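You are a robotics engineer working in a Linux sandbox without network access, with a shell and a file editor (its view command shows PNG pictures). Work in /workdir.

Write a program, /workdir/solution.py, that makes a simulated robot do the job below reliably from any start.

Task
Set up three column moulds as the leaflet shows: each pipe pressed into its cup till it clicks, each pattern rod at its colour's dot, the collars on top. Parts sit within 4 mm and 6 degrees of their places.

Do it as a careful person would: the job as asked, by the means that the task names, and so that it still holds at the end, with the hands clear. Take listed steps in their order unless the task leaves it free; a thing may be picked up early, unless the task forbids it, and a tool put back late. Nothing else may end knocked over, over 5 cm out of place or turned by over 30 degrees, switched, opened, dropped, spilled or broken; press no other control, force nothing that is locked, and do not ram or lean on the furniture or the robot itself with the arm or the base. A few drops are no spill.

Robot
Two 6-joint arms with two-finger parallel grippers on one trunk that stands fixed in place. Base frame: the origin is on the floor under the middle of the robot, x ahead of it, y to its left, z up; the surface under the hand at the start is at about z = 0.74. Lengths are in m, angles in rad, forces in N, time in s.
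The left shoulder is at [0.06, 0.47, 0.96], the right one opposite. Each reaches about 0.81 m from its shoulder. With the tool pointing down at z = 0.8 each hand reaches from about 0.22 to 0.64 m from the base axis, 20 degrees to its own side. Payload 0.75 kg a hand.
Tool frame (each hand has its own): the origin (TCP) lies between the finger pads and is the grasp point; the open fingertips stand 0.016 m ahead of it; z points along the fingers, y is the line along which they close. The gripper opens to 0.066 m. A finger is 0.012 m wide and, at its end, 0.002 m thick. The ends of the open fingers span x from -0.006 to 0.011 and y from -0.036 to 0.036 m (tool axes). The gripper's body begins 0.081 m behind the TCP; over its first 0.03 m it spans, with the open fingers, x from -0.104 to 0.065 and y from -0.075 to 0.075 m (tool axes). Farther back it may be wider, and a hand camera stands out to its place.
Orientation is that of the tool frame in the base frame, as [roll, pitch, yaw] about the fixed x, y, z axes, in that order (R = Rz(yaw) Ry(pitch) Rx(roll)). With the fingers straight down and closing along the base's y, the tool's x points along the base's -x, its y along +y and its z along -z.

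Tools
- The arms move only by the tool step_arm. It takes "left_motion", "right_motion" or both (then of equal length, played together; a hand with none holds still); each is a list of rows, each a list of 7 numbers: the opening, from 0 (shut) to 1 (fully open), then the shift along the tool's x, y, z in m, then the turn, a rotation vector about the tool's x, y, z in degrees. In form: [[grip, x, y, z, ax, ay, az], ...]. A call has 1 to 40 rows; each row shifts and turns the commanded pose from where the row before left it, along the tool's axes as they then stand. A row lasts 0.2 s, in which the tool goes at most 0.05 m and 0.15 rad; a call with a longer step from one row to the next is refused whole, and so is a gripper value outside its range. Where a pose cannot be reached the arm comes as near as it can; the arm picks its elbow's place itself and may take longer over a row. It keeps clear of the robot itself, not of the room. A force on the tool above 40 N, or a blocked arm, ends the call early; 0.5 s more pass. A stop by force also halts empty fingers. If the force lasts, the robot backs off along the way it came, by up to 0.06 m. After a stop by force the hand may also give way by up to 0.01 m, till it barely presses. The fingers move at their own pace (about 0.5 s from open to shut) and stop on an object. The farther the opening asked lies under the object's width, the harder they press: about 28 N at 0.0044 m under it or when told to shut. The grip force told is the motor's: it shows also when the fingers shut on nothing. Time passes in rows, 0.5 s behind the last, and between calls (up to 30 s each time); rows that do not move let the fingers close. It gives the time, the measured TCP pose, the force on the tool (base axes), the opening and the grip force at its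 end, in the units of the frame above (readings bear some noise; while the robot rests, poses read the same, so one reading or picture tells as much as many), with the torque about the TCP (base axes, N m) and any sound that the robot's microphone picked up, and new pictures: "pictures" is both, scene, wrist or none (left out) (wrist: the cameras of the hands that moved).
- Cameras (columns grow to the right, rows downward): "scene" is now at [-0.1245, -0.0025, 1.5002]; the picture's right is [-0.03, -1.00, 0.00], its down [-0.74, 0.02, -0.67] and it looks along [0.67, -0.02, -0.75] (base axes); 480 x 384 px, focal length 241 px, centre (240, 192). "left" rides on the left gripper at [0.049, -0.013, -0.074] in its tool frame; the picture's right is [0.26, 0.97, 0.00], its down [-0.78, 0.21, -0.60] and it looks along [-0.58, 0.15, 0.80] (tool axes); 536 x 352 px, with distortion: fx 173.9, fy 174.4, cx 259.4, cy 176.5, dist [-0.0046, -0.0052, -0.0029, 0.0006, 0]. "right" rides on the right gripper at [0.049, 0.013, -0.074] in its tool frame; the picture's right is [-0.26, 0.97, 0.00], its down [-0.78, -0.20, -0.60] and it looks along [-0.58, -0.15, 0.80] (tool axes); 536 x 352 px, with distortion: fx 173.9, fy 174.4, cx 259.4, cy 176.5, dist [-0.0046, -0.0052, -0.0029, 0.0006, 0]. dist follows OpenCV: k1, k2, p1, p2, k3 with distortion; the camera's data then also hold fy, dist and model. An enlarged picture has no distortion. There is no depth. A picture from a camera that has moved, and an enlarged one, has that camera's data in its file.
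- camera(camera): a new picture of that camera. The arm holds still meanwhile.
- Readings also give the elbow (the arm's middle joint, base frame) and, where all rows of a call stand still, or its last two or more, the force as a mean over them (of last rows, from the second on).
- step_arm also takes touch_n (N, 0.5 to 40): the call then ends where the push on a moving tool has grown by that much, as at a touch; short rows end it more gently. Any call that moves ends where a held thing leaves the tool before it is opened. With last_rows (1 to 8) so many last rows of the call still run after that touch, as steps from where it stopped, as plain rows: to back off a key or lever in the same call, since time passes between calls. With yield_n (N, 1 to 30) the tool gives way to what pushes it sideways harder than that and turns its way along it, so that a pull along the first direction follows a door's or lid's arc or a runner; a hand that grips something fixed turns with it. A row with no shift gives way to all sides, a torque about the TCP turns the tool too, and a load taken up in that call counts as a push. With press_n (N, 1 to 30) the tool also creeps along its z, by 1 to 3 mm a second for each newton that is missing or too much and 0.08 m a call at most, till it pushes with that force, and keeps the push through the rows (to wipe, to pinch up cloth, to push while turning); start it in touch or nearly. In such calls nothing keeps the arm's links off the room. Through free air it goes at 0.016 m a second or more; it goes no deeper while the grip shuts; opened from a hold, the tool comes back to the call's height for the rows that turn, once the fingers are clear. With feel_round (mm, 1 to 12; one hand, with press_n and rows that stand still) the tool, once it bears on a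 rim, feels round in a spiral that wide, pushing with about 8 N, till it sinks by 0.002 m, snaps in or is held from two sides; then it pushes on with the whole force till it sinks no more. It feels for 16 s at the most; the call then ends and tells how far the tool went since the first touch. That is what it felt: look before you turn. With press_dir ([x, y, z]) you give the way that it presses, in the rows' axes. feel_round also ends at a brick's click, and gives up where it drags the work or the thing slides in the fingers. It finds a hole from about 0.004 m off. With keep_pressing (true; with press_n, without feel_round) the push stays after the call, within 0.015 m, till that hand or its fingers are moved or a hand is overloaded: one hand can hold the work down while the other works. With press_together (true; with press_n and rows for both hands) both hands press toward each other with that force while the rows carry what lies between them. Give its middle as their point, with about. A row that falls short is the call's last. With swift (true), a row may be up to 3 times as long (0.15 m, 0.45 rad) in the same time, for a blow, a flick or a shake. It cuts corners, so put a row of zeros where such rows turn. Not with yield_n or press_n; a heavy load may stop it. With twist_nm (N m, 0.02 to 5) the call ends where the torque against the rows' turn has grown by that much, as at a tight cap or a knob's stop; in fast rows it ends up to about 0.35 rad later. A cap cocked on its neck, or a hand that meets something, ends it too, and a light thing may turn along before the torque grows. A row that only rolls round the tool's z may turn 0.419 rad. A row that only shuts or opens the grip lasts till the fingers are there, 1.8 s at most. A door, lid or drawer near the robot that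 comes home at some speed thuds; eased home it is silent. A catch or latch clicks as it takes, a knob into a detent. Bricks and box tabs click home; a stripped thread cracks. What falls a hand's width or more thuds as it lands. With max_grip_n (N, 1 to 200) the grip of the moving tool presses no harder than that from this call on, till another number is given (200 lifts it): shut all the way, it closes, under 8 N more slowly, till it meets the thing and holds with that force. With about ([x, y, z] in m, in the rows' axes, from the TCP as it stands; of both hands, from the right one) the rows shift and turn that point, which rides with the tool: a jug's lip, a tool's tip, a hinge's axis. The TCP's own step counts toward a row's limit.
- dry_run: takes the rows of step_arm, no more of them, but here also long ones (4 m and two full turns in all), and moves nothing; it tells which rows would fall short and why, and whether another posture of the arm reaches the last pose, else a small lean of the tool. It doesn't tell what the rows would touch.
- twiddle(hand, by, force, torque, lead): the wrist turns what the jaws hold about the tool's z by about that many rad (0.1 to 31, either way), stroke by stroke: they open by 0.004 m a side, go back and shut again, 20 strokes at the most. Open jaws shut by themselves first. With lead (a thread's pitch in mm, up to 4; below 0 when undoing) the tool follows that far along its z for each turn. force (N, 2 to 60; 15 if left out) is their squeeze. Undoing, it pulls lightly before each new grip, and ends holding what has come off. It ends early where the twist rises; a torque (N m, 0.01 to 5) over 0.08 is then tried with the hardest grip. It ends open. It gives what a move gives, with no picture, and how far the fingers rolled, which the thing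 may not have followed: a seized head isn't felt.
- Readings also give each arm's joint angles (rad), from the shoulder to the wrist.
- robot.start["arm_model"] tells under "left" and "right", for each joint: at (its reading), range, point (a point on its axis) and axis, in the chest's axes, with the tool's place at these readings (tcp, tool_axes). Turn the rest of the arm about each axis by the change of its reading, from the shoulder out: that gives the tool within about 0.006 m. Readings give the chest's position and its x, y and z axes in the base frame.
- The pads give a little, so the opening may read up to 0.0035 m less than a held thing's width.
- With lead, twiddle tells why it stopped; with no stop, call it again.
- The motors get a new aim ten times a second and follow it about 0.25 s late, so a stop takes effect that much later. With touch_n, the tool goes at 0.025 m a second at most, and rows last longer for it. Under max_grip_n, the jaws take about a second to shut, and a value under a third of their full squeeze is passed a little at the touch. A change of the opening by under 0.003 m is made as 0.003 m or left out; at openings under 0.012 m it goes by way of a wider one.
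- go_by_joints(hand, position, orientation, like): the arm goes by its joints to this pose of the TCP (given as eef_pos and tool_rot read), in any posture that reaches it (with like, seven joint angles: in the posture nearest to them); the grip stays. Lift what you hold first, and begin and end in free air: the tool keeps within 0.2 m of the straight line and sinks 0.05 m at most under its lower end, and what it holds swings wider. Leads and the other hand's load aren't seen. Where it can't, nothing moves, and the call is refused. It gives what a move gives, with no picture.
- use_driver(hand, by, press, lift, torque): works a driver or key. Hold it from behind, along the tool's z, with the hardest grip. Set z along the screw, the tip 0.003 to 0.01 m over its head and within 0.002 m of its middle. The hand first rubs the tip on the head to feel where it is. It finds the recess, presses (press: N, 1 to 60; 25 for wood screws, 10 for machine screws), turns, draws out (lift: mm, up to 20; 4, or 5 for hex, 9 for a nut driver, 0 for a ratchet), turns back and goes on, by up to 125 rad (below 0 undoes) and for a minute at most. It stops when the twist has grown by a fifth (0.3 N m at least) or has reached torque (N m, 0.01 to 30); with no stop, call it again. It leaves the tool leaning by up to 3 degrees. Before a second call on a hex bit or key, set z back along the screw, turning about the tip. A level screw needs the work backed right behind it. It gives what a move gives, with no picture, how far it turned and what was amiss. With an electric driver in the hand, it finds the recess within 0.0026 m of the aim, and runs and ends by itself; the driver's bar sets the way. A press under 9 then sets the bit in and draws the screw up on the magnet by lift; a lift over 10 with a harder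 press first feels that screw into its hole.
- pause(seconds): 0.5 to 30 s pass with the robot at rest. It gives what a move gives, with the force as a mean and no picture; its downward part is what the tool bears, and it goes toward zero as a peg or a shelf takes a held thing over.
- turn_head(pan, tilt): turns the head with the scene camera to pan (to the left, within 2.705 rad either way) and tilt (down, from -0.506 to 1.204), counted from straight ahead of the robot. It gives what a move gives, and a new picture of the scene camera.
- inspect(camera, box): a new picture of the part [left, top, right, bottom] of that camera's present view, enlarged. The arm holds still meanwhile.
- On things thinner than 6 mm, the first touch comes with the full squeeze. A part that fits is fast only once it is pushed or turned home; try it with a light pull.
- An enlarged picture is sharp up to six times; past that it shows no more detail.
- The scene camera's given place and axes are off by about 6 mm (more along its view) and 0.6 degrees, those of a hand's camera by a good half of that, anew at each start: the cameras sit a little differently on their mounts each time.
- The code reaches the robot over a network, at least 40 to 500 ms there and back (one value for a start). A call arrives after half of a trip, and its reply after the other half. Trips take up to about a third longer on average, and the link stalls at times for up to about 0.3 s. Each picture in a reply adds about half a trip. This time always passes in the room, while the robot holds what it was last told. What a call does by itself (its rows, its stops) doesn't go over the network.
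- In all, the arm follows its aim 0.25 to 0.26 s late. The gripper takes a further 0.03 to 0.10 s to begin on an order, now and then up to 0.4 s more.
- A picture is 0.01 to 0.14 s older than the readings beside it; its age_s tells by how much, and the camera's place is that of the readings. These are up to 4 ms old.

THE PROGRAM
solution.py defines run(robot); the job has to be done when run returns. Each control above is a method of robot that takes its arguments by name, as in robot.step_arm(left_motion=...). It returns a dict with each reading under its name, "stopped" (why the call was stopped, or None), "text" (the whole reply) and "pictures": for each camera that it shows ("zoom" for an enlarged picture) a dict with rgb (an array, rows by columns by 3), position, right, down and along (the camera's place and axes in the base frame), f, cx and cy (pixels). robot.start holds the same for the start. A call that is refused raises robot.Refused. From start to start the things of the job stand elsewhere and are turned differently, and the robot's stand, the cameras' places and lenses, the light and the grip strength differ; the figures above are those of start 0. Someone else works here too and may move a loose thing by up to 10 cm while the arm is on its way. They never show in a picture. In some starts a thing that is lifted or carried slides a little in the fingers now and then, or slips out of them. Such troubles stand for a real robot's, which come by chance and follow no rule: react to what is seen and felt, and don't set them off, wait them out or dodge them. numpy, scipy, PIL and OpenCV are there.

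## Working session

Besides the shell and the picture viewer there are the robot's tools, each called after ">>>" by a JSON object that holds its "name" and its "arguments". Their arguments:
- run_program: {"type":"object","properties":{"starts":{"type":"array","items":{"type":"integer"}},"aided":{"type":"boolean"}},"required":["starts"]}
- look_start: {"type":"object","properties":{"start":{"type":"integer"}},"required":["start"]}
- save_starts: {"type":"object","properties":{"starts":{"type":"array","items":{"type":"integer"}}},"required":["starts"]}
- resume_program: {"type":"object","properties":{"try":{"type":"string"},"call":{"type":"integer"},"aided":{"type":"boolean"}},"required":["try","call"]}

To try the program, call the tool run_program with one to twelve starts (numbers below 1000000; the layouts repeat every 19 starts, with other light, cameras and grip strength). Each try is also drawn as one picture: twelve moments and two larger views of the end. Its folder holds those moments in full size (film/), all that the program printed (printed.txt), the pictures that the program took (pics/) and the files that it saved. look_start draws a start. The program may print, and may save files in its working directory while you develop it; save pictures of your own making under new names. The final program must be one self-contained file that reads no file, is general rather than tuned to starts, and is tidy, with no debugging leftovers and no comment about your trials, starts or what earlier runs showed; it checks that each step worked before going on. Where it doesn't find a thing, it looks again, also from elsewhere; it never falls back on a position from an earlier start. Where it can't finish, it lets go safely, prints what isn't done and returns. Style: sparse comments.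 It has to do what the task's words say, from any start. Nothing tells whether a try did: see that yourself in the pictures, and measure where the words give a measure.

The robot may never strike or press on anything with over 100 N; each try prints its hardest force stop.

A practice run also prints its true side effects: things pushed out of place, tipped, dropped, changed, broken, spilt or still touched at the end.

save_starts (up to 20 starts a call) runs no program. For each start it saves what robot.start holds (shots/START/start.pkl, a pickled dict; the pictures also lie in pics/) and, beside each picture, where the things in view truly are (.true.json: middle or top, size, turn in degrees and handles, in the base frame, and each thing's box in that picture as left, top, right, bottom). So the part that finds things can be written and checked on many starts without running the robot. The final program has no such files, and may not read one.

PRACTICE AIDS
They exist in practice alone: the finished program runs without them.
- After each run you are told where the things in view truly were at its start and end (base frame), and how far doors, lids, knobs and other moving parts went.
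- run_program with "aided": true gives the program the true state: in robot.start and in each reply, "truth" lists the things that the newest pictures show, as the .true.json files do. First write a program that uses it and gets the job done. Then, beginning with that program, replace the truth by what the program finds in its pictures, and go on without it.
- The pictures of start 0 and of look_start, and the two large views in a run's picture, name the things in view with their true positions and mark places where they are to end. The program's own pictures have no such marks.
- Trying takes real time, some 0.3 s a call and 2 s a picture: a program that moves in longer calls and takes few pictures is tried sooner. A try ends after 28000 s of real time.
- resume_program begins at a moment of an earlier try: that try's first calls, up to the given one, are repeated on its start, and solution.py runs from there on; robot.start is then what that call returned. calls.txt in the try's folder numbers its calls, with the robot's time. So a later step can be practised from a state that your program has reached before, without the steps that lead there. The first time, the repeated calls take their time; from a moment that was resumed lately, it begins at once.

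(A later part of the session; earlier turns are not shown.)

```bash
cd /workdir; cat src/a_geometry.py src/b_shapes.py src/c_belief.py
```

```text
"""Sets up three column moulds: cups into the board, pipes into the cups, rods by colour, collars on top."""
from contextlib import suppress
from functools import lru_cache
from itertools import permutations, product

import cv2
import numpy as np
from numpy.linalg import inv, norm
from scipy.spatial import ConvexHull, cKDTree
from scipy.spatial.transform import Rotation

MM, DEG = 1e-3, np.pi / 180
TABLE, UP = 0.74, np.array([0.0, 0.0, 1.0])


class Setback(Exception):
    """A step did not work out and has to be planned anew."""


# ---------------------------------------------------------------- geometry

def turn(axis, angle):
    angle = np.asarray(angle, float)
    i, j = (axis + 1) % 3, (axis + 2) % 3
    T = np.zeros(angle.shape + (4, 4))
    T[..., axis, axis] = T[..., 3, 3] = 1
    T[..., i, i] = T[..., j, j] = np.cos(angle)
    T[..., j, i] = np.sin(angle)
    T[..., i, j] = -np.sin(angle)
    return T


def shift(x=0.0, y=0.0, z=0.0):
    T = np.eye(4)
    T[:3, 3] = x, y, z
    return T


def twist(d):
    T = shift(*d[:3])
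    T[:3, :3] = Rotation.from_rotvec(d[3:]).as_matrix()
    return T


def untwist(T):
    return np.r_[T[:3, 3], Rotation.from_matrix(T[:3, :3]).as_rotvec()]


def cross(a, b):
    return a[..., [1, 2, 0]] * b[..., [2, 0, 1]] - a[..., [2, 0, 1]] * b[..., [1, 2, 0]]


def adjoint(T):
    A = np.zeros((6, 6))
    A[:3, :3] = A[3:, 3:] = T[:3, :3]
    A[:3, 3:] = cross(T[:3, 3], T[:3, :3].T).T
    return A


def carry(T, points):
    return points @ T[:3, :3].T + T[:3, 3]


def unit(v):
    return v / (norm(v, axis=-1, keepdims=True) + 1e-12)


@lru_cache(None)
def circle(count):
    a = (np.arange(count) + 0.5) * 2 * np.pi / count
    return np.c_[np.cos(a), np.sin(a), 0 * a]


class Solid:
    """A convex body, given by its corners."""

    def __init__(self, corners):
        self.corners = np.array(corners, float)
        self.hull = ConvexHull(self.corners)
        self.planes = np.unique(self.hull.equations.round(7), axis=0)

    def outline(self, eye):
        front = self.hull.equations @ [*eye, 1] > 0
        faces, sides = np.nonzero(front[:, None] & ~front[self.hull.neighbors])
        return [self.corners[np.delete(self.hull.simplices[face], side)] for face, side in zip(faces, sides)]

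    def distance(self, points):
        return (self.planes[:, :3] @ points.T + self.planes[:, 3:]).max(0)

    def hides(self, eye, points, margin):
        near = self.planes[:, :3] @ eye[:, None] + self.planes[:, 3:] - margin
        far = self.planes[:, :3] @ points.T + self.planes[:, 3:] - margin
        crossing = near / np.where(near == far, 1e-12, near - far)
        enter = np.where(near > 0, np.where(far > 0, 2, crossing), 0).max(0)
        leave = np.where((near <= 0) & (far > 0), crossing, 1).min(0)
        return enter < leave


def loft(*sections):
    """A solid through rectangles (z, x range, y range) in mm."""
    return Solid([(x * MM, y * MM, z * MM) for z, xs, ys in sections for x in xs for y in ys])


def block(xs, ys, zs):
    return loft(*[(z, xs, ys) for z in zs])


def drum(radius, low, high):
    return Solid(np.vstack([circle(16) * radius * 1.01 + [0, 0, z] for z in (low, high)]))


# ---------------------------------------------------------------- kinematics

AXES = (2, 1, 1, 2, 1, 2)
OFFSETS = ((0, 0, 0), (0, 0, 0), (0.0596, 0, 0.3), (0, 0, 0.3), (0, 0, 0), (0, 0, 0))
UPPER_ARM, FOREARM, HAND = np.hypot(0.0596, 0.3), 0.3, 0.2
KINK = np.arctan2(0.0596, 0.3)
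LOW = np.array([-2.0, -1.5, 0.375, -2.9, 0.25, -2.95])
HIGH = np.array([2.0, 1.19, 2.75, 2.9, 2.1, 2.95])


def links(q):
    """The frames of the six joints and the tool, seen from the shoulder."""
    frames = [np.eye(4)]
    for axis, offset, angle in zip(AXES, OFFSETS, q):
        frames.append(frames[-1] @ shift(*offset) @ turn(axis, angle))
    return np.array(frames[1:] + [frames[-1] @ shift(z=HAND)])


def joint_motions(frames, point):
    """What each joint does to a point that rides with the tool: 6 x 6, shift over turn."""
    axes = frames[np.arange(6), :3, AXES]
    return np.vstack([cross(axes, point - frames[:6, :3, 3]).T, axes.T])


def solve_joints(T):
    """Joint angles, elbow up, for tool poses seen from the shoulder; out of reach the elbow is past its limit."""
    wrist = T[..., :3, 3] - HAND * T[..., :3, 2]
    out, up = np.hypot(wrist[..., 0], wrist[..., 1]), wrist[..., 2]
    bend = np.arccos(np.clip((out ** 2 + up ** 2 - UPPER_ARM ** 2 - FOREARM ** 2) / (2 * UPPER_ARM * FOREARM), -1, 0.985))
    pan = np.arctan2(wrist[..., 1], wrist[..., 0])
    lean = np.arctan2(out, up) - np.arctan2(FOREARM * np.sin(bend), UPPER_ARM + FOREARM * np.cos(bend))
    M = turn(1, -lean - bend) @ turn(2, -pan) @ T
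    return np.stack([pan, lean - KINK, bend + KINK, np.arctan2(M[..., 1, 2], M[..., 0, 2]),
                     np.arccos(np.clip(M[..., 2, 2], -1, 1)), np.arctan2(M[..., 2, 1], -M[..., 2, 0])], -1)


def weight_torques(frames):
    elbow, wrist, tool = frames[2, :3, 3], frames[3, :3, 3], frames[6]
    masses = ((0.55 * elbow, 0.8, 2), (0.55 * wrist + 0.45 * elbow, 0.75, 3),
              (wrist + 0.09 * tool[:3, 2] - 0.012 * tool[:3, 0], 0.75, 6))
    return sum(-9.81 * mass * joint_motions(frames, at)[2] * (np.arange(6) < joints) for at, mass, joints in masses)
# ---------------------------------------------------------------- shapes

TINTS = {"dark": (-.58, -.58, -.58), "white": (.4, .5, .77), "teal": (-.81, .5, .31), "wood": (.71, 0, -.71),
         "red": (.81, -.41, -.41), "blue": (-.62, -.15, .77), "yellow": (.5, .3, -.81)}
COLOURS = ("red", "blue", "yellow")
BOARD_HALF, BOARD_TOP = np.array([53, 135]) * MM, 18.5 * MM
SLOTS = np.array([(8, 88), (8, 0), (8, -88)]) * MM
DOTS = np.array([(-39, 88), (-39, 0), (-39, -88)]) * MM


def curve(points, tangents, inside, tint, main=True):
    """Rows of point, tangent, a point on the tinted side, tint, and whether it is a sure edge."""
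    rows = np.empty((len(points), 13))
    rows[:, :3], rows[:, 3:6], rows[:, 6:] = points, tangents, (*inside, *TINTS[tint], main)
    return rows


@lru_cache(None)
def ring(radius, centre, count, tint, main=True, inside=None):
    e = circle(count)
    return curve(radius * e + centre, e[:, [1, 0, 2]] * [-1, 1, 0], centre if inside is None else inside, tint, main)


def segment(a, b, count, inside, tint, main=True):
    a, b = np.array(a), np.array(b)
    return curve(a + np.outer((np.arange(count) + 0.5) / max(count, 1), b - a), unit(b - a), inside, tint, main)


def flanks(eye, radius, low, high, count, tint, main=True):
    away = np.hypot(*eye[:2])
    if away <= radius:
        return []
    angles = np.arctan2(eye[1], eye[0]) + np.array([1, -1]) * np.arccos(radius / away)
    return [segment((x, y, low), (x, y, high), count, (0, 0, (low + high) / 2), tint, main)
            for x, y in zip(radius * np.cos(angles), radius * np.sin(angles))]


def cylinder(eye, radius, low, high, count, tint):
    curves = flanks(eye, radius, low, high, max(2, int(count * (high - low) / (6.3 * radius))), tint)
    front = circle(count) @ eye > radius
    for z, open_to_view in ((low, eye[2] < low), (high, eye[2] > high)):
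        curves.append(ring(radius, (0, 0, z), count, tint, inside=(0, 0, (low + high) / 2))[front != open_to_view])
    return curves


def cup_edges(eye):
    lip = ring(26.7 * MM, (0, 0, 21.8 * MM), 56, "dark")[circle(56) @ eye > 26 * MM + 0.12 * eye[2]]
    return cylinder(eye, 28.9 * MM, 0, 21.8 * MM, 64, "dark") + [lip]


def pipe_edges(eye):
    bores = [ring(22 * MM, (0, 0, z), 40, "dark", False) for z, seen in ((0, eye[2] < 0), (0.1, eye[2] > 0.1)) if seen]
    return cylinder(eye, 25 * MM, 0, 0.1, 56, "white") + bores


def collar_edges(eye):
    return cylinder(eye, 29 * MM, 8 * MM, 28 * MM, 64, "teal")


def rod_edges(eye, colour):
    return cylinder(eye, 20.9 * MM, 0, 3.8 * MM, 56, colour) + flanks(eye, 6.9 * MM, 119 * MM, 136 * MM, 8, colour)


def board_edges(eye, colours):
    curves = [ring(8.9 * MM, (*dot, BOARD_TOP), 24, colour) for dot, colour in zip(DOTS, colours)]
    corners = BOARD_HALF * [(1, 1), (-1, 1), (-1, -1), (1, -1)]
    for a, b in zip(corners, np.roll(corners, 1, 0)):
        middle, count = (a + b) / 2, int(norm(a - b) / 0.004)
        facing = (eye[:2] - middle) @ unit(middle) / norm(eye - [*middle, 0])
        if facing > 0.25:
            curves.append(segment((*a, 0), (*b, 0), count // 2, (0, 0, BOARD_TOP), "wood"))
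            curves.append(segment((*a, BOARD_TOP), (*b, BOARD_TOP), count // 2, (0, 0, BOARD_TOP), "white", False))
        else:
            curves.append(segment((*a, BOARD_TOP), (*b, BOARD_TOP), count if facing < 0 else 0, (0, 0, BOARD_TOP), "wood"))
    return curves


def finger_edges(eye, opening):
    rows = []
    for side, solid in FINGERS[:2]:
        move = np.array([0, side * (opening - FULL_OPENING) / 2, 0])
        rows += [segment(a + move, b + move, int(norm(a - b) / 0.0015), solid.corners.mean(0) + move, "dark")
                 for a, b in solid.outline(eye - move)]
    return [part[part[:, 2] > -0.022] for part in rows]


def skin(radius, low, high):
    rings = [circle(int(radius / 0.002) + 3) * radius + [0, 0, z] for z in np.linspace(low, high, int((high - low) / 0.012) + 2)]
    return np.vstack(rings + [(0, 0, low), (0, 0, high)])


class Shape:
    """What a kind of thing looks like, the room it takes, and the ways it can lie on the table."""

    def __init__(self, name, tint, edges, solids, points, rests):
        self.name, self.tint, self.edges, self.solids, self.points, self.rests = name, tint, edges, solids, points, rests
        self.middle = (points.min(0) + points.max(0)) / 2
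        self.size = np.ptp(points, axis=0).max() / 2


def round_shape(name, tint, edges, parts, pitches):
    parts = np.array(parts) * MM
    points = np.vstack([skin(max(radius, 7 * MM), low, high) for radius, low, high in parts])
    rests = []
    for pitch, headings in pitches:
        T = turn(1, pitch * DEG) @ shift(z=-parts[:, 2].max() / 2)
        low = min(T[2, 2] * z + T[2, 3] - radius * abs(T[2, 0]) for radius, *ends in parts for z in ends)
        rests.append([shift(z=TABLE - low) @ turn(2, a * DEG) @ T for a in headings])
    return Shape(name, tint, edges, [drum(*part) for part in parts], points, rests)


def board_shape(colours=()):
    top = np.array(list(product(np.linspace(-1, 1, 10), np.linspace(-1, 1, 24), [1]))) * [*BOARD_HALF, BOARD_TOP]
    return Shape("board", "wood", lambda eye: board_edges(eye, colours), [Solid(np.vstack([top, top * [1, 1, 0]]))], top,
                 [[shift(z=TABLE) @ turn(2, a * DEG) for a in range(-24, 25, 4)]])


HALF_TURN, FULL_TURN = range(0, 180, 12), range(0, 360, 12)
CUP = round_shape("cup", "dark", cup_edges, [(29, 0, 22)], [(0, [0])])
PIPE = round_shape("pipe", "white", pipe_edges, [(25, 0, 100)], [(0, [0]), (90, HALF_TURN)])
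COLLAR = round_shape("collar", "teal", collar_edges, [(21.5, 0, 8), (29, 8, 28)], [(0, [0])])
RODS = [round_shape("rod", colour, lambda eye, colour=colour: rod_edges(eye, colour),
                    [(21, 0, 4), (2.5, 4, 115), (7, 115, 140)], [(0, [0]), (96, FULL_TURN)]) for colour in COLOURS]

RECESS_SHADOW = drum(34 * MM, 10 * MM, 25 * MM)

FULL_OPENING = 0.066
FINGER = [((16, (-1.8, 8), (33, 35)), (-40, (-21.6, 19), (38.3, 60))),
          ((-40, (-21.6, 19), (38.3, 60)), (-48, (-24, 25), (39, 64)), (-58, (-25, 28), (40, 62)), (-75, (-18, 21), (41, 58)))]
FINGERS = [(side, loft(*[(z, xs, side * np.array(ys)) for z, xs, ys in piece])) for piece in FINGER for side in (1, -1)]
HAND_BODY = [block((-35, 28), (-75, 75), (-106, -75)), block((20, 66), (-22, 22), (-96, -72)),
             block((-114, -35), (-22, 22), (-140, -92)), block((-37, 28), (-30, 30), (-215, -106))]
LINK_BODIES = [(3, block((-40, 40), (-40, 40), (-100, 30))), (2, block((-30, 30), (-30, 30), (-30, 200))),
               (1, loft((0, (-40, 40), (-40, 40)), (300, (-30, 90), (-35, 35))))]


def finger_solids(tool, opening):
    return [(solid, tool @ shift(y=side * (opening - FULL_OPENING) / 2)) for side, solid in FINGERS]


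def arm_solids(frames, opening):
    return (finger_solids(frames[6], opening) + [(solid, frames[6]) for solid in HAND_BODY]
            + [(solid, frames[joint]) for joint, solid in LINK_BODIES])
# ---------------------------------------------------------------- one Kalman filter over all poses

def spread(millimetres, degrees, about=np.eye(4)):
    """Covariance of a twist whose errors are independent in the frame `about`."""
    A = adjoint(about) * np.r_[np.ones(3) * millimetres * MM, np.ones(3) * degrees * DEG]
    return A @ A.T


class Belief:
    def __init__(self):
        self.cov = np.zeros((0, 0))
        self.owners = []

    def claim(self, owner, cov):
        index = slice(len(self.cov), len(self.cov) + len(cov))
        self.cov = np.pad(self.cov, (0, len(cov)))
        self.cov[index, index] = cov
        self.owners.append(owner)
        return index

    def transform(self, index, rows):
        self.cov[index] = rows @ self.cov
        self.cov[:, index] = self.cov @ rows.T

    def update(self, J, information, pull):
        gain = self.cov @ J.T @ inv(np.eye(len(J)) + information @ J @ self.cov @ J.T)
        self.cov -= gain @ information @ J @ self.cov
        self.cov = (self.cov + self.cov.T) / 2
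        change = gain @ pull
        for owner in self.owners:
            owner.correct(change[owner.index])


class Frame:
    """An uncertain pose, relative to a parent frame or to the base."""

    def __init__(self, belief, parent, local, cov):
        self.belief, self.parent, self.local = belief, parent, local
        self.index = belief.claim(self, cov)

    @property
    def pose(self):
        return self.parent.pose @ self.local if self.parent else self.local

    def correct(self, change):
        self.local = self.local @ twist(change)

    def jacobian(self):
        J = self.parent.jacobian() if self.parent else np.zeros((6, len(self.belief.cov)))
        J[:, self.index] += adjoint(self.pose)
        return J

    def jacobian_from(self, other):
        return adjoint(inv(self.pose)) @ (self.jacobian() - (other.jacobian() if other else 0))

    def loosen(self, cov):
        self.belief.cov[self.index, self.index] += cov

    def put(self, parent, local, cov):
        self.parent, self.local = parent, local
        self.belief.cov[self.index] = self.belief.cov[:, self.index] = 0
        self.loosen(cov)
```

```bash
cd /workdir; cat src/d_vision.py src/e_arm.py
```

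```text
# ---------------------------------------------------------------- pictures

def colour_mask(rgb, tint):
    """Pixels of a tint, in a picture scaled so that the table is (1, 1, 1)."""
    r, g, b = np.moveaxis(rgb, -1, 0)
    top, bottom = rgb.max(-1), rgb.min(-1)
    return {"dark": lambda: top < 0.55, "white": lambda: (bottom > 0.85) & (bottom > 0.8 * top) & (top > 1.05),
            "teal": lambda: (r < 0.7 * g) & (b < 1.1 * g) & (b > 0.6 * g), "wood": lambda: (b < 0.72 * r) & (g > 0.68 * r) & (r > 0.8),
            "red": lambda: np.maximum(g, b) < 0.6 * r, "blue": lambda: (r < 0.65 * b) & (g < 0.85 * b),
            "yellow": lambda: (b < 0.45 * r) & (g > 0.65 * r), "table": lambda: (bottom > 0.82 * top) & (bottom > 0.5) & (top < 1.3)}[tint]()


def sample(image, uv, method=cv2.INTER_NEAREST):
    values = cv2.remap(image, uv.reshape(len(uv), -1, 2).astype(np.float32, copy=False), None, method)
    return values.reshape(uv.shape[:-1] + image.shape[2:])


def stitch(pictures):
    """One picture from enlarged parts of the same view."""
    f = pictures[0]["f"]
    corners = np.vstack([(np.array([(0, 0), p["rgb"].shape[1::-1]]) - [p["cx"], p["cy"]]) * f / p["f"] for p in pictures])
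    low, size = corners.min(0), np.ptp(corners, axis=0).astype(int)
    rgb = np.zeros((size[1], size[0], 3), np.uint8)
    for p in pictures:
        move = (0.5 - np.array([p["cx"], p["cy"]])) * f / p["f"] - low - 0.5
        cv2.warpAffine(p["rgb"], np.c_[np.eye(2) * f / p["f"], move], tuple(size), rgb, cv2.INTER_CUBIC, cv2.BORDER_TRANSPARENT)
    return {"rgb": rgb, "f": f, "cx": -low[0], "cy": -low[1]}


class View:
    def __init__(self, picture, camera):
        self.rgb, self.camera = picture["rgb"].astype(np.float32), camera
        self.size = np.array(self.rgb.shape[1::-1])
        self.focal = np.array([picture["f"], picture.get("fy", picture["f"])])
        self.centre = np.array([picture["cx"], picture["cy"]]) - 0.5
        self.dist = picture.get("dist")
        self.slopes = {}

    def pixels(self, points):
        x = points[..., :2] / np.maximum(points[..., 2:], 1e-3)
        if self.dist is not None:
            k1, k2, p1, p2 = self.dist[:4]
            r2 = np.minimum(x * x @ [[1], [1]], 4)
            x = x * (1 + k1 * r2 + k2 * r2 * r2 + x @ [[2 * p2], [2 * p1]]) + r2 * [p2, p1]
        return x * self.focal + self.centre

    def project(self, points):
        return self.pixels(carry(inv(self.camera.pose), points))

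    def holds(self, uv):
        return ((uv >= 4) & (uv <= self.size - 5)).all(-1)

    def hidden(self, points, solids, margin=1.5 * MM):
        eye, hidden = self.camera.pose[:3, 3], np.zeros(len(points), bool)
        for solid, T in solids:
            back = inv(T)
            hidden |= solid.hides(carry(back, eye), carry(back, points), margin)
        return hidden

    def match(self, uv, edges, blur):
        """How well the picture's slopes agree with the edges, for many placings uv of them."""
        if blur not in self.slopes:
            soft = cv2.GaussianBlur(self.rgb, (0, 0), blur) * blur / 8
            self.slopes[blur] = cv2.Sobel(soft, -1, 1, 0), cv2.Sobel(soft, -1, 0, 1)
        fall = sum(np.einsum("pec,ec->pe", sample(slope, uv), (-edges.tint * normal[:, None]).astype(np.float32))
                   for slope, normal in zip(self.slopes[blur], edges.normal.T))
        return 1.3 * (1 - 7 / (7 + np.maximum(fall, 0))).mean(1)

    def nearest_edges(self, edges, reach):
        """Offset along each normal to the best edge near by, and its contrast."""
        steps = np.arange(-reach - 1, reach + 1.1, 0.5)
        across = edges.normal[:, ::-1] * [1, -1]
        line = edges.uv + steps[:, None, None] * edges.normal
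        profile = sum(sample(self.rgb, line + k * across, cv2.INTER_CUBIC) for k in (-1, 0, 1)) / 3
        fall = np.einsum("sec,ec->se", profile[:-2] - profile[2:], edges.tint)
        steps, before, here, after = steps[2:-2], fall[:-2], fall[1:-1], fall[2:]
        peaks = np.where((here >= before) & (here > after), here, 0)
        best = (peaks * np.exp(-0.5 * (steps[:, None] / (reach + 0.5)) ** 2)).argmax(0), np.arange(len(edges.uv))
        bend = np.minimum(before - 2 * here + after, -1e-6)[best]
        return steps[best[0]] + np.clip(0.25 * (before - after)[best] / bend, -0.5, 0.5), peaks[best]


class Edges:
    """The edges that a shape at a pose would show in a view."""

    def __init__(self, view, shape, pose, solids=None):
        self.relative = T = inv(view.camera.pose) @ pose
        eye = inv(T)[:3, 3]
        rows = np.vstack(shape.edges(eye))
        self.whole = rows[:, 12].sum()
        if solids is not None:
            rows = rows[view.holds(view.pixels(carry(T, rows[:, :3]))) & ~view.hidden(carry(pose, rows[:, :3]), solids)]
        self.points, self.inside, self.tint, self.main = rows[:, :3], rows[:, 6:9], rows[:, 9:12], rows[:, 12] > 0
        outward = unit(cross(self.points - eye, rows[:, 3:6]))
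        outward *= np.sign(((self.points - self.inside) * outward).sum(1))[:, None]
        seen, flat = carry(T, self.points), outward @ T[:2, :3].T
        self.uv, self.normal = view.pixels(seen), unit(flat)
        self.scale = view.focal[0] / (np.maximum(seen[:, 2], 1e-3) * (norm(flat, axis=1) + 1e-9))
        self.motion = self.scale[:, None] * np.c_[outward, cross(self.points, outward)]

    def placings(self, view, twists, amounts):
        """The edges' pixels, to first order, for each row of amounts of the twists."""
        steps = twists[:, None, :3] + cross(twists[:, None, 3:], self.points)
        flow = (view.pixels(carry(self.relative, self.points + 1e-3 * steps)) - self.uv) * 1e3
        basis = np.vstack([flow.reshape(len(twists), -1), self.uv.ravel()]).astype(np.float32)
        return (np.c_[amounts, np.ones(len(amounts))].astype(np.float32) @ basis).reshape(len(amounts), -1, 2)


class Fit:
    """A shape fitted to a view, starting from a pose with the covariance `cov`."""

    def __init__(self, view, shape, pose, cov, solids):
        self.quality = self.share = 0
        edges = Edges(view, shape, pose, solids)
        if edges.main.sum() < 12:
            return
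        change = self.coarse(view, edges, cov)
        for reach in (4, 3, 2, 2):
            edges = Edges(view, shape, pose @ twist(change), solids)
            if edges.main.sum() < 12:
                return
            offset, contrast = view.nearest_edges(edges, reach)
            wanted, miss = offset + edges.motion @ change, offset
            for width in (1, 0.6, 0.4):
                weight = np.clip(contrast / 5 - 0.6, 0, 1) / (1 + (miss / (width * reach * 0.7)) ** 2) ** 2 / 0.5 ** 2
                self.information, self.pull = (edges.motion.T * weight) @ edges.motion, (edges.motion.T * weight) @ wanted
                change = cov @ np.linalg.solve(np.eye(6) + self.information @ cov, self.pull)
                miss = wanted - edges.motion @ change
        found = (contrast > 4) & (np.abs(miss) < np.clip(0.6 * MM * edges.scale, 0.8, 1.5))
        self.quality, self.share = found[edges.main].mean(), edges.main.sum() / edges.whole
        self.pose, self.change, self.edges, self.found, self.miss = pose @ twist(change), change, edges, found, miss
        self.temper(view, shape)
        scaled = np.linalg.solve(np.eye(6) + self.information @ cov, self.pull)
        self.surprise = np.sqrt(max(scaled @ cov @ scaled, 0))

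    @staticmethod
    def coarse(view, edges, cov):
        values, vectors = np.linalg.eigh(cov)
        root = vectors * np.sqrt(np.maximum(values, 0))
        _, sizes, modes = np.linalg.svd(edges.motion @ root / np.sqrt(len(edges.uv)), full_matrices=False)
        blur = 1.5 if sizes[0] < 5 else 3
        counts = np.minimum(np.round(3 * sizes[:3] / blur), (12, 10, 4)).astype(int)
        grid = np.array(list(product(*[np.linspace(-3, 3, 2 * n + 1) if n else [0] for n in counts])))
        twists = modes[:3] @ root.T
        score = view.match(edges.placings(view, twists, grid), edges, blur)
        return grid[np.argmax(score - 0.012 * (grid ** 2).sum(1))] @ twists

    def temper(self, view, shape):
        """Allow for errors that do not average out along the edges."""
        sight = inv(self.pose) @ view.camera.pose[:, 3] - [*shape.middle, 1]
        distance = norm(sight)
        error = 0.1 * MM + 0.1 * distance / view.focal[0]
        floor = spread(error / MM, error / shape.size / DEG, shift(*shape.middle))
        floor[:3, :3] += np.outer(sight[:3], sight[:3]) * (error / shape.size) ** 2
        damping = inv(np.eye(6) + self.information @ floor)
        self.information, self.pull = damping @ self.information, damping @ self.pull


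def candidates(view, shape, mask, region, count=8):
    """Poses at rest on the table where the picture looks most like the shape."""
    step, found, mask = 5 * MM, [], mask.astype(np.float32)
    tile = step * (np.array(list(product(range(20), range(20), [0]))) - [9.5, 9.5, 0])
    for x, y in product(*[np.arange(low + 0.05, high + 0.05, 0.1) for low, high in region]):
        if sample(mask, view.project(tile * 1.6 + [x, y, TABLE + 0.01])).sum() < 3:
            continue
        for rest in sum(shape.rests, []):
            pose = shift(x, y) @ rest
            edges = Edges(view, shape, pose)
            uv = edges.placings(view, np.c_[pose[:3, :3], np.zeros((3, 3))], tile)
            probes = np.flatnonzero(edges.main)[::5]
            rim, band = uv[:, probes], (edges.normal * edges.scale[:, None] * 3.5 * MM)[probes].astype(np.float32)
            likely = (sample(mask, rim - band) > sample(mask, rim + band)).mean(1) > 0.3
            if likely.any():
                score = view.match(uv[likely], edges, 1.5 if np.median(edges.scale) * step < 3 else 3)
                found.append((score.max(), shift(*tile[likely][score.argmax()]) @ pose))
    chosen = []
    for score, pose in sorted(found, key=lambda entry: -entry[0]):
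        if score > 0.3 and len(chosen) < count and all(
                norm(carry(pose - other, shape.middle)) > 0.025 or abs(pose[:3, 2] @ other[:3, 2]) < 0.8 for other in chosen):
            chosen.append(pose)
    return chosen
# ---------------------------------------------------------------- an arm: where it truly is, and how to move it

def camera_pose(picture):
    T = shift(*picture["position"])
    T[:3, :3] = Rotation.from_matrix(np.array([picture["right"], picture["down"], picture["along"]]).T).as_matrix()
    return T


STIFFNESS = np.array([80, 220, 300, 30, 80, 15])
SLACK, COUNT = 4e-3, 1.53e-3
PINCH = np.array([3, 0, 9]) * MM


def lag(q):
    """How far each joint sags past its command, and how far friction keeps it behind."""
    load = weight_torques(links(q))
    return (np.array([0, 0.8 + 2.75 * load[1], 8, 10 * load[3], 3.5, 0]) * 1e-3,
            np.array([4.7, 2.2 + 1.6 * abs(load[1]), 8, 2.3, 2.5, 4.4]) * 1e-3)


class Arm:
    def __init__(self, robot, belief, name):
        self.robot, self.belief, self.name = robot, belief, name
        self.side = 1 if name == "left" else -1
        self.shoulder = shift(0.06, 0.47 * self.side, 0.96)
        self.base = Frame(belief, None, self.shoulder, spread(4, 0.2))
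        # joint reading errors: six lasting ones, and six that change with the posture
        self.errors = np.zeros(12)
        self.index = belief.claim(self, np.diag(np.repeat([1.2 * DEG, SLACK], 6) ** 2))
        self.q = self.joints_in(robot.start)
        self.opening, self.grip, self.held = robot.start[name + "_opening"], 1.0, None
        self.aim, self.sense, self.trim = self.q, np.zeros(6), np.zeros(6)
        mount = inv(self.pose) @ camera_pose(robot.start["pictures"][name])
        self.camera = Frame(belief, self, mount, spread((2.2, 2.2, 3), 0.3))

    def joints_in(self, reply):
        s = -self.side
        return np.delete(reply[self.name + "_joint angles"], 2) * [s, 1, 1, s, 1, s]

    def frames(self, q=None):
        return self.base.pose @ links((self.q if q is None else q) + self.errors[:6] + self.errors[6:])

    @property
    def pose(self):
        return self.frames()[6]

    def joints_for(self, T):
        return solve_joints(inv(self.base.pose) @ T) - self.errors[:6] - self.errors[6:]

    def correct(self, change):
        self.errors = self.errors + change

    def jacobian(self):
        J = self.base.jacobian()
        J[:, self.index] = np.tile(joint_motions(self.frames(), np.zeros(3)), 2)
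        return J

    def take_readings(self, reply):
        q = self.joints_in(reply)
        kept = np.exp(-np.abs(q - self.q).max() / 0.5)
        passing = np.arange(self.index.start + 6, self.index.stop)
        self.belief.transform(passing, kept * np.eye(len(self.belief.cov))[passing])
        self.belief.cov[passing, passing] += (1 - kept ** 2) * SLACK ** 2 + COUNT ** 2 / 4
        self.errors[6:] *= kept
        self.q, self.opening = q, reply[self.name + "_opening"]

    def solids(self, q=None):
        return arm_solids(self.frames(q), self.opening)

    def take_over(self):
        """Makes the robot's commanded pose a known one."""
        self.aim, self.sense, self.trim = self.q - lag(self.q)[0], np.zeros(6), np.zeros(6)
        T = self.shoulder @ links(self.aim)[6]
        angles = Rotation.from_matrix(T[:3, :3]).as_euler("xyz")
        with suppress(self.robot.Refused):
            self.take_readings(self.robot.go_by_joints(hand=self.name, position=T[:3, 3].tolist(), orientation=angles.tolist()))

    def send(self, aims):
        """Commands joint angles, a row each. Returns the robot's words."""
        rows, words = [], ""
        for aim in aims:
            while True:
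                step = untwist(inv(links(self.aim)[6]) @ links(aim)[6])
                part = 1 / np.ceil(max(norm(step[:3]) / 0.046, norm(step[3:]) / 0.14, 1))
                reached = self.aim + part * (aim - self.aim)
                step = untwist(inv(links(self.aim)[6]) @ links(reached)[6])
                rows.append([self.grip, *step[:3].tolist(), *(step[3:] / DEG).tolist()])
                self.aim = reached
                if part == 1:
                    break
        rows.append([self.grip] + [0] * 6)
        for first in range(0, len(rows), 40):
            reply = self.robot.step_arm(**{self.name + "_motion": rows[first:first + 40]})
            self.take_readings(reply)
            words += reply["text"]
            if reply["stopped"]:
                self.take_over()
                raise Setback(f"the {self.name} arm was stopped: {reply['stopped']}")
        return words

    def follow(self, path, stride=0.035, free=True, force=(0, 0, 0)):
        """Goes through joint angles, leading each joint by its sag and friction, and bearing on something with `force`."""
        aims, q = [], self.q
        for target in path:
            step = target - q
            self.sense = np.where(np.abs(step) > 0.3 * COUNT, np.sign(step), self.sense)
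            count = 1 + int(max(norm(links(target)[6, :3, 3] - links(q)[6, :3, 3]) / stride, np.abs(step).max() / (4 * stride)))
            for k in range(1, count + 1):
                self.trim *= np.exp(-np.abs(step).max() / count / 0.4)
                sag, friction = lag(q + step * k / count)
                aims.append(q + step * k / count - sag + friction * self.sense + self.trim)
            q = target
        frames = links(q)
        push = joint_motions(frames, carry(frames[6], PINCH))[:3].T @ force / STIFFNESS
        words = self.send([aim + push for aim in aims])
        if free:
            self.trim = np.clip(self.trim + 0.7 * (q - self.q), -0.012, 0.012)
        return words

    def glide(self, T, stride=0.012, **options):
        """Moves the tool along a straight line."""
        start = self.pose
        step = untwist(inv(start) @ T)
        count = 1 + int(norm(step[:3]) / 0.03)
        path = [self.joints_for(start @ twist(step * k / count)) for k in range(1, count + 1)]
        return self.follow(np.clip(path, LOW - 0.02, HIGH + 0.02), stride, **options)

    def nudge(self, point, move):
        """Shifts a point that rides with the tool a little sideways, by the wrist, whose joints are the finest."""
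        J = joint_motions(self.frames(), point)[:2, 3:5]
        step = np.linalg.solve(J.T @ J + 0.015 ** 2 * np.eye(2), J.T @ move[:2])
        self.follow([self.q + np.r_[0, 0, 0, step, 0]])

    def set_grip(self, opening):
        self.grip = float(np.clip(opening / FULL_OPENING, 0, 1))
        self.send([self.aim] * 2)
```

```bash
cd /workdir; cat src/f_world.py src/g_plan.py src/z_dev.py
```

```text
# ---------------------------------------------------------------- the things on the table

WORKSPACE = ((0.2, 0.84), (-0.76, 0.52))


def lying_spread(shape, pose, millimetres, degrees):
    """Covariance of a thing that rests on the table."""
    about = inv(pose) @ shift(*carry(pose, shape.middle))
    return spread((millimetres, millimetres, 0.15), (0.1, 0.1, degrees), about)


class Thing(Frame):
    def __init__(self, belief, shape):
        super().__init__(belief, None, np.eye(4), np.zeros((6, 6)))
        self.shape, self.known, self.slot, self.moves = shape, False, None, 0

    @property
    def middle(self):
        return carry(self.pose, self.shape.middle)

    def solids(self):
        return [(solid, self.pose) for solid in self.shape.solids]

    def lay(self, pose, millimetres, degrees):
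        self.known, self.slot = True, None
        self.put(None, pose, lying_spread(self.shape, pose, millimetres, degrees))


class World:
    def __init__(self, robot):
        self.robot, self.belief = robot, Belief()
        self.head = Frame(self.belief, None, camera_pose(robot.start["pictures"]["scene"]), np.zeros((6, 6)))
        self.eye = Frame(self.belief, self.head, np.eye(4), spread((4, 4, 7), 0.4))
        self.arms = [Arm(robot, self.belief, name) for name in ("left", "right")]
        self.board = Thing(self.belief, board_shape())
        self.dots, self.clutter = (), np.zeros((0, 3))
        self.parts = [Thing(self.belief, shape) for shape in RODS + 3 * [COLLAR] + 3 * [CUP] + 3 * [PIPE]]

    def things(self, but=()):
        return [thing for thing in [self.board] + self.parts if thing.known and thing not in but]

    def screens(self, view, but=()):
        """The solids that can hide something in a view."""
        solids = [solid for thing in self.things(but) for solid in thing.solids()]
        for arm in self.arms:
            own = view.camera is arm.camera
            solids += finger_solids(arm.pose, arm.opening) if own else arm.solids()
        return solids

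    def fit_to(self, view, thing, slack=0):
        J, screens = thing.jacobian_from(view.camera), self.screens(view, [thing])
        if thing.shape is CUP and self.board.known:
            screens += [(RECESS_SHADOW, self.board.pose @ shift(*slot)) for slot in SLOTS]
        return Fit(view, thing.shape, thing.pose, J @ self.belief.cov @ J.T + slack, screens)

    def track(self, view, thing):
        """Corrects the estimate by a thing's edges. True: seen, False: not there, None: can't tell."""
        for again in (False, True):
            fit = self.fit_to(view, thing)
            if fit.share < 0.2 or np.median(fit.edges.scale) * thing.shape.size < 7:
                return None
            if fit.quality < 0.55 or fit.surprise > 5:
                return False if fit.share > 0.5 else None
            before = self.belief.cov.copy()
            self.belief.update(thing.jacobian_from(view.camera), fit.information, fit.pull)
            if again or norm(fit.change[3:5]) < 1.5 * DEG:
                return True
            self.belief.cov = before

    def follow_shift(self, view, thing, slacks):
        """Tracks a thing that may have shifted; a wider slack has to explain the picture clearly better."""
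        best = -np.inf, slacks[0]
        for rank, slack in enumerate(slacks):
            fit = self.fit_to(view, thing, slack)
            if fit.share > 0.2 and (rank == 0 or fit.quality > 0.7):
                score = fit.quality - 0.1 * rank - 0.05 * max(fit.surprise - 2.5, 0)
                best = (score, slack) if score > best[0] else best
            if best[0] > 0.9 - 0.1 * rank:
                break
        thing.loosen(best[1])
        return self.track(view, thing)

    def check_mount(self, view, arm):
        shape = Shape("fingers", "dark", lambda eye: finger_edges(eye, arm.opening), [],
                      np.array([(0, -0.033, 0), (0, 0.033, 0.016)]), [])
        J = adjoint(inv(arm.pose)) @ (arm.jacobian() - arm.camera.jacobian())
        fit = Fit(view, shape, arm.pose, J @ self.belief.cov @ J.T, [])
        if fit.quality > 0.7:
            self.belief.update(J, fit.information, fit.pull)
        return fit.quality > 0.7

    def table_scaled(self, view):
        spots = np.array(list(product(np.arange(0.28, 0.66, 0.01), np.arange(-0.5, 0.3, 0.01), [TABLE])))
        uv = view.project(spots)
        colours = sample(view.rgb, uv)[view.holds(uv) & ~view.hidden(spots, self.screens(view))]
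        return cv2.blur(view.rgb, (3, 3)) / (np.median(colours, axis=0) if len(colours) else 100)

    def search(self, view):
        """Looks for all that is not known."""
        rgb, places = self.table_scaled(view), {}
        for least in (0.8, 0.62):
            for thing in [self.board] + self.parts:
                shape = thing.shape
                if thing.known:
                    continue
                if shape not in places:
                    places[shape] = candidates(view, shape, colour_mask(rgb, shape.tint), WORKSPACE)
                fits = [self.try_place(view, shape, pose) for pose in places[shape] if self.has_room(shape, pose, 6 * MM)]
                fits = [fit for fit in fits if fit.share > 0.4 and fit.quality > least and self.has_room(shape, fit.pose, 3 * MM)]
                if fits:
                    best = max(fits, key=lambda fit: fit.quality + 0.2 * fit.share)
                    thing.lay(settled(shape, best.pose), 4, 4)
                    thing.known = bool(self.track(view, thing))
            if self.board.known and not self.dots:
                self.read_dots(view, rgb)

    def read_dots(self, view, rgb):
        seen = sample(rgb, view.project(carry(self.board.pose, np.c_[DOTS, np.full(3, BOARD_TOP)])))
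        self.dots = max(permutations(COLOURS), key=lambda order: (unit(seen) * [TINTS[colour] for colour in order]).sum())
        self.board.shape = board_shape(self.dots)

    def map_clutter(self, view):
        """Whatever else is not bare table: low in front, and a wall that leans back from where the leaflets stand."""
        xs, ys = np.arange(0.26, 0.9, 0.012), np.arange(-0.85, 0.65, 0.012)
        cells = np.array(list(product(xs, ys, [TABLE])))
        uv, rgb = view.project(cells), self.table_scaled(view)
        seen = view.holds(uv) & ~view.hidden(cells, self.screens(view), 10 * MM)
        bare = sample(colour_mask(rgb, "table").astype(np.float32), uv) > 0
        ahead = (cells[:, 0] > self.board.middle[0] + 0.08) & (np.abs(cells[:, 1] - self.board.middle[1]) < 0.1)
        covered = (seen & ~bare & ahead).reshape(len(xs), -1)
        foot = np.median(xs[covered.argmax(0)][covered.any(0)]) if covered.any() else xs[-1]
        taken = (seen & ~bare).reshape(len(xs), -1).astype(np.uint8)
        taken = cv2.morphologyEx(taken, cv2.MORPH_OPEN, np.ones((2, 2), np.uint8)) > 0
        low = cells[(taken & (xs < foot + 0.03)[:, None]).ravel()] + [0, 0, 0.03]
        behind = taken & ((xs > foot) & (xs < foot + 0.13))[:, None]
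        wall = np.c_[xs[behind.argmax(0)] - 0.012, ys, np.full(len(ys), TABLE)][behind.sum(0) > 2]
        self.clutter = np.vstack([low] + [wall + [0.45 * z, 0, z] for z in np.arange(0, 0.29, 0.02)])

    def try_place(self, view, shape, pose):
        J = adjoint(inv(pose)) @ view.camera.jacobian()
        return Fit(view, shape, pose, J @ self.belief.cov @ J.T + lying_spread(shape, pose, 3, 4), self.screens(view))

    def has_room(self, shape, pose, overlap):
        points = np.vstack([carry(pose, shape.points), carry(pose, shape.middle)])
        return all(solid.distance(carry(inv(T), points)).min() > -overlap for thing in self.things() for solid, T in thing.solids())


def settled(shape, pose):
    """The pose at rest on the table that is nearest to an estimate."""
    rest = min((poses[0] for poses in shape.rests), key=lambda T: abs(T[2, 2] - pose[2, 2]))
    axis = 2 if abs(rest[2, 2]) < 0.7 else 0
    rest = turn(2, np.arctan2(pose[1, axis], pose[0, axis]) - np.arctan2(rest[1, axis], rest[0, axis])) @ rest
    return shift(*carry(pose - rest, shape.middle)[:2]) @ rest
# ---------------------------------------------------------------- grasps and paths

class Part:
    """How a kind of part is held and fitted. Heights are in mm over the board's foot, or over the part's own."""

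    def __init__(self, width, grips, tilts, seat, mouth, clear):
        self.width, self.grips, self.tilts = width * MM, np.array(grips) * MM, np.array(tilts) * DEG
        self.seat, self.mouth, self.clear = seat * MM, mouth * MM, clear * MM
        self.gape = np.clip(self.width + 12 * MM, 36 * MM, FULL_OPENING)


PARTS = {"cup": Part(58, [17], range(0, 51, 10), seat=12, mouth=18.5, clear=18.5),
         "pipe": Part(50, [40, 55, 70, 85], range(0, 81, 10), seat=15.5, mouth=34.5, clear=34.5),
         "rod": Part(14, [129], range(0, 51, 10), seat=15.5, mouth=115.5, clear=115.5),
         "collar": Part(58, [19], range(0, 51, 10), seat=107.5, mouth=115.5, clear=155.5)}
SPINS = turn(2, np.arange(0, 360, 5) * DEG)
END_OVER_END = shift(z=0.1) @ turn(1, np.pi)


def grasp(height, tilt):
    """The tool's pose in a part's frame."""
    return shift(z=height) @ turn(1, np.pi - tilt) @ shift(*-PINCH)


def strain(q):
    room = np.minimum(q - LOW, HIGH - q)
    cost = (1 - np.clip(room / [0.3, 0.12, 0.4, 0.4, 0.45, 0.3], 0, 1)) ** 2 @ [1, 1.5, 2.5, 1, 1.5, 1]
    return np.where(room.min(-1) > 0, cost + 0.12 * q[..., 3] ** 2 + 0.06 * q[..., 5] ** 2, np.inf)


def gap(solids, points):
    near = points[norm(points - solids[0][1][:3, 3], axis=1) < 0.33]
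    return min(solid.distance(carry(inv(T), near)).min() for solid, T in solids) if len(near) else 1.0


def headroom(solids):
    """Height over the table and over the robot's own platform."""
    corners = np.vstack([carry(T, solid.corners) for solid, T in solids])
    return np.minimum(corners[:, 2] - TABLE, np.maximum(corners[:, 0] - 0.2, corners[:, 2] - 0.84)).min()


def cloud(things):
    return np.vstack([np.zeros((0, 3))] + [carry(thing.pose, thing.shape.points) for thing in things])


class Site:
    """A place where a part is picked up or put down, with what stands around it."""

    def __init__(self, world, thing, poses, rise, snug=()):
        self.poses, self.rise, self.gape, self.clutter = poses, rise, PARTS[thing.shape.name].gape, world.clutter
        self.others, self.snug = cloud(world.things([thing, *snug])), cloud(snug)
        self.best = {}

    def stance(self, arm, hold):
        """The cost and the tool pose of the best way round to hold the part here."""
        key = arm, hold.tobytes()
        if key not in self.best:
            tools = np.vstack([pose @ SPINS @ hold for pose in self.poses])
            q = arm.joints_for(tools)
            costs = np.maximum(strain(q), strain(arm.joints_for(shift(z=self.rise) @ tools)))
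            costs[np.abs(tools[:, 2, 1]) > 0.6] = np.inf
            costs += 3 * tools[:, 2, 1] ** 2
            best = np.inf, None
            for i in np.argsort(costs):
                if costs[i] >= best[0]:
                    break
                cost = costs[i] + self.crowding(arm_solids(arm.frames(q[i]), self.gape)[:-1])
                best = (cost, tools[i]) if cost < best[0] else best
            self.best[key] = best
        return self.best[key]

    def crowding(self, solids):
        tips = headroom(solids[:2])
        room = min(headroom(solids[2:]), gap(solids, self.others), gap(solids[4:], self.snug))
        if tips < -2 * MM or room < 3 * MM:
            return np.inf
        return (4 * max(0, 1 - room / 0.022) ** 2 + 0.7 * max(0, 1 - gap(solids, self.clutter) / 0.015) ** 2
                + 0.4 * max(0, 1 - tips / 0.003))


def holds_of(shape):
    part = PARTS[shape.name]
    holds = [grasp(height, tilt) for height, tilt in product(part.grips, part.tilts)]
    return [hold for hold in holds if gap([(solid, hold) for solid in HAND_BODY], shape.points) > 12 * MM]


def fitting_cost(arm, shape, hold):
    """A part is fitted best with an upright hand whose camera sees its lower end."""
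    seen = carry(inv(hold @ arm.camera.local), circle(16) * 0.024)
    out = np.clip((np.abs(seen[:, 1]) / seen[:, 2] - 0.85) / 0.15, 0, 1).mean()
    return 1.5 * out + 1.2 * (1 + hold[2, 2])


def pick_site(world, thing):
    poses = [thing.pose] + ([thing.pose @ END_OVER_END] if thing.shape is PIPE else [])
    return Site(world, thing, poses, 0.045)


def slot_site(world, thing, slot):
    part = PARTS[thing.shape.name]
    snug = [world.board] + [other for other in world.things([thing]) if other.slot == slot]
    return Site(world, thing, [world.board.pose @ shift(*SLOTS[slot], part.seat)], part.clear - part.seat + 0.015, snug)


def free_sites(world, thing, count=10):
    """Upright places on bare table, near both shoulders and well apart from everything."""
    spots = np.array(list(product(np.arange(0.28, 0.6, 0.015), np.arange(-0.5, 0.4, 0.015))))
    taken = np.vstack([cloud(world.things([thing])), world.clutter])[:, :2]
    room = cKDTree(taken).query(spots)[0]
    reach = np.hypot(spots[:, 0] - 0.06, np.abs(spots[:, 1]) + 0.47)
    chosen = []
    for i in np.argsort(np.maximum(reach, 0.56) - 1.5 * np.minimum(room, 0.085)):
        if room[i] > 0.045 and len(chosen) < count and all(norm(spots[i] - other) > 0.05 for other in chosen):
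            chosen.append(spots[i])
    return [Site(world, thing, [shift(*spot, TABLE)], 0.045) for spot in chosen]


def best_move(world, thing, source, target, fitted):
    """(cost, arm, hold) for taking a part from one site to another."""
    best = np.inf, None, None
    for arm, hold in product(world.arms, holds_of(thing.shape)):
        cost = fitting_cost(arm, thing.shape, hold) if fitted else 0.4 * (1 + hold[2, 2])
        for site in (source, target):
            if cost < best[0]:
                cost += site.stance(arm, hold)[0]
        best = (cost, arm, hold) if cost < best[0] else best
    return best


def plan_move(world, things, slot):
    """The next move toward filling a slot: (thing, arm, hold, source, target, whether the target is the slot)."""
    options = []
    for thing in things:
        source, goal = pick_site(world, thing), slot_site(world, thing, slot)
        cost, arm, hold = best_move(world, thing, source, goal, True)
        options.append((cost - 2 * thing.moves, thing, arm, hold, source, goal, True))
    for _, thing, _, _, source, goal, _ in list(options):
        for spot in free_sites(world, thing) if min(option[0] for option in options) > 1.8 else []:
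            second = best_move(world, thing, spot, goal, True)[0] + 1.5
            if second < min(option[0] for option in options):
                first, arm, hold = best_move(world, thing, source, spot, False)
                options.append((first + second, thing, arm, hold, source, spot, False))
    best = min(options, key=lambda option: option[0])
    return best[1:] if best[0] < np.inf else None


def plan_path(world, arm, goal):
    """Joint angles that lead to a tool pose over the lowest level that is clear."""
    points = cloud(world.things([arm.held]))

    def room(q):
        frames = arm.frames(q)
        solids = arm_solids(frames, arm.opening)[:-1]
        if arm.held:
            solids += [(solid, frames[6] @ arm.held.local) for solid in arm.held.shape.solids]
        return min(headroom(solids), gap(solids, points), gap(solids, world.clutter) + 0.01)

    def raised(T, level):
        heights = np.linspace(T[2, 3], level, 1 + int(np.ceil(max(level - T[2, 3], 0) / 0.04)))
        return [np.clip(arm.joints_for(shift(z=z - T[2, 3]) @ T), LOW, HIGH) for z in heights]

    best = -np.inf, None
    for level in np.arange(min(arm.pose[2, 3], goal[2, 3]), 1.16, 0.03):
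        up, down = raised(arm.pose, level), raised(goal, level)[::-1]
        count = 3 + int(np.abs(down[0] - up[-1]) @ [0.6, 0.5, 0.4, 0.15, 0.25, 0.08] / 0.02)
        least = 0.028
        for q in np.linspace(up[-1], down[0], count):
            least = min(least, room(q))
            if least <= best[0]:
                break
        best = (least, up[1:] + down) if least > best[0] + 0.001 else best
        if least >= 0.028:
            break
    if best[0] < 0.003:
        raise Setback("no clear way")
    return best[1]
import pickle as _pickle, time as _time, traceback as _tb, sys as _sys
_run = run
_LOG = [None]
class _Log:
    def __init__(s, robot):
        s._r = robot; s.Refused = robot.Refused; s.start = robot.start; s._f = open('log.pkl', 'wb'); s._n = 0; s._t = _time.time()
        s._put('start', {}, robot.start); _LOG[0] = s
    def _put(s, name, kw, r):
        if isinstance(r, dict):
            r = dict(r); r['pictures'] = {c: {k: (cv2.imencode('.png', v)[1] if k == 'rgb' else v) for k, v in p.items()} for c, p in (r.get('pictures') or {}).items()}
        _pickle.dump((name, kw, r, _time.time() - s._t), s._f); s._f.flush()
    def __getattr__(s, name):
        def f(**kw):
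            s._n += 1
            try: r = getattr(s._r, name)(**kw)
            except s.Refused as e:
                s._put(name, kw, str(e)); raise
            s._put(name, kw, r); return r
        return f
def _note(kind, **kw):
    if _LOG[0]: _LOG[0]._put('#' + kind, kw, None)
def _stack():
    f = _sys._getframe(2); out = []
    while f: out.append(f.f_code.co_name); f = f.f_back
    return [n for n in out[::-1] if n not in ('run', 'work', '<module>', 'g', '<lambda>', '_track', '_follow')][-5:]
_Fit = Fit; _last = [None]
class Fit(_Fit):
    def __init__(s, *a, **k): _Fit.__init__(s, *a, **k); _last[0] = s
_track0 = World.track
def _track(w, view, thing, *a, **k):
    r = _track0(w, view, thing, *a, **k); f = _last[0]
    if f.share > 0.05:
        A = [w.board] + w.parts; J = thing.jacobian_from(w.board)
        _note('track', i=A.index(thing), r=r, q=f.quality, share=f.share, surprise=f.surprise, pose=thing.pose, fit=f.pose, cam=view.camera.pose, board=w.board.pose,
              all=[t.pose for t in A], held=thing.local if thing.parent in w.arms else None, slot=thing.slot, uv=f.edges.uv.astype('f4'), found=f.found, sd=np.sqrt(np.abs(np.diag(J @ w.belief.cov @ J.T))), size=view.size, stack=_stack())
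    return r
World.track = _track
_follow0 = Arm.follow
def _follow(a, path, *r, **k):
    q0, T0, trim = a.q, a.pose, a.trim.copy()
    try: return _follow0(a, path, *r, **k)
    finally: _note('follow', arm=a.name, q0=q0, want=np.array(path[-1]), q=a.q, aim=a.aim, sense=a.sense, trim=trim, T0=T0, T=a.pose, Twant=a.frames(np.array(path[-1]))[6], k=k, err=a.errors, stack=_stack())
Arm.follow = _follow
def run(robot):
    try: _run(_Log(robot))
    except Exception: print(_tb.format_exc()[-900:])
```

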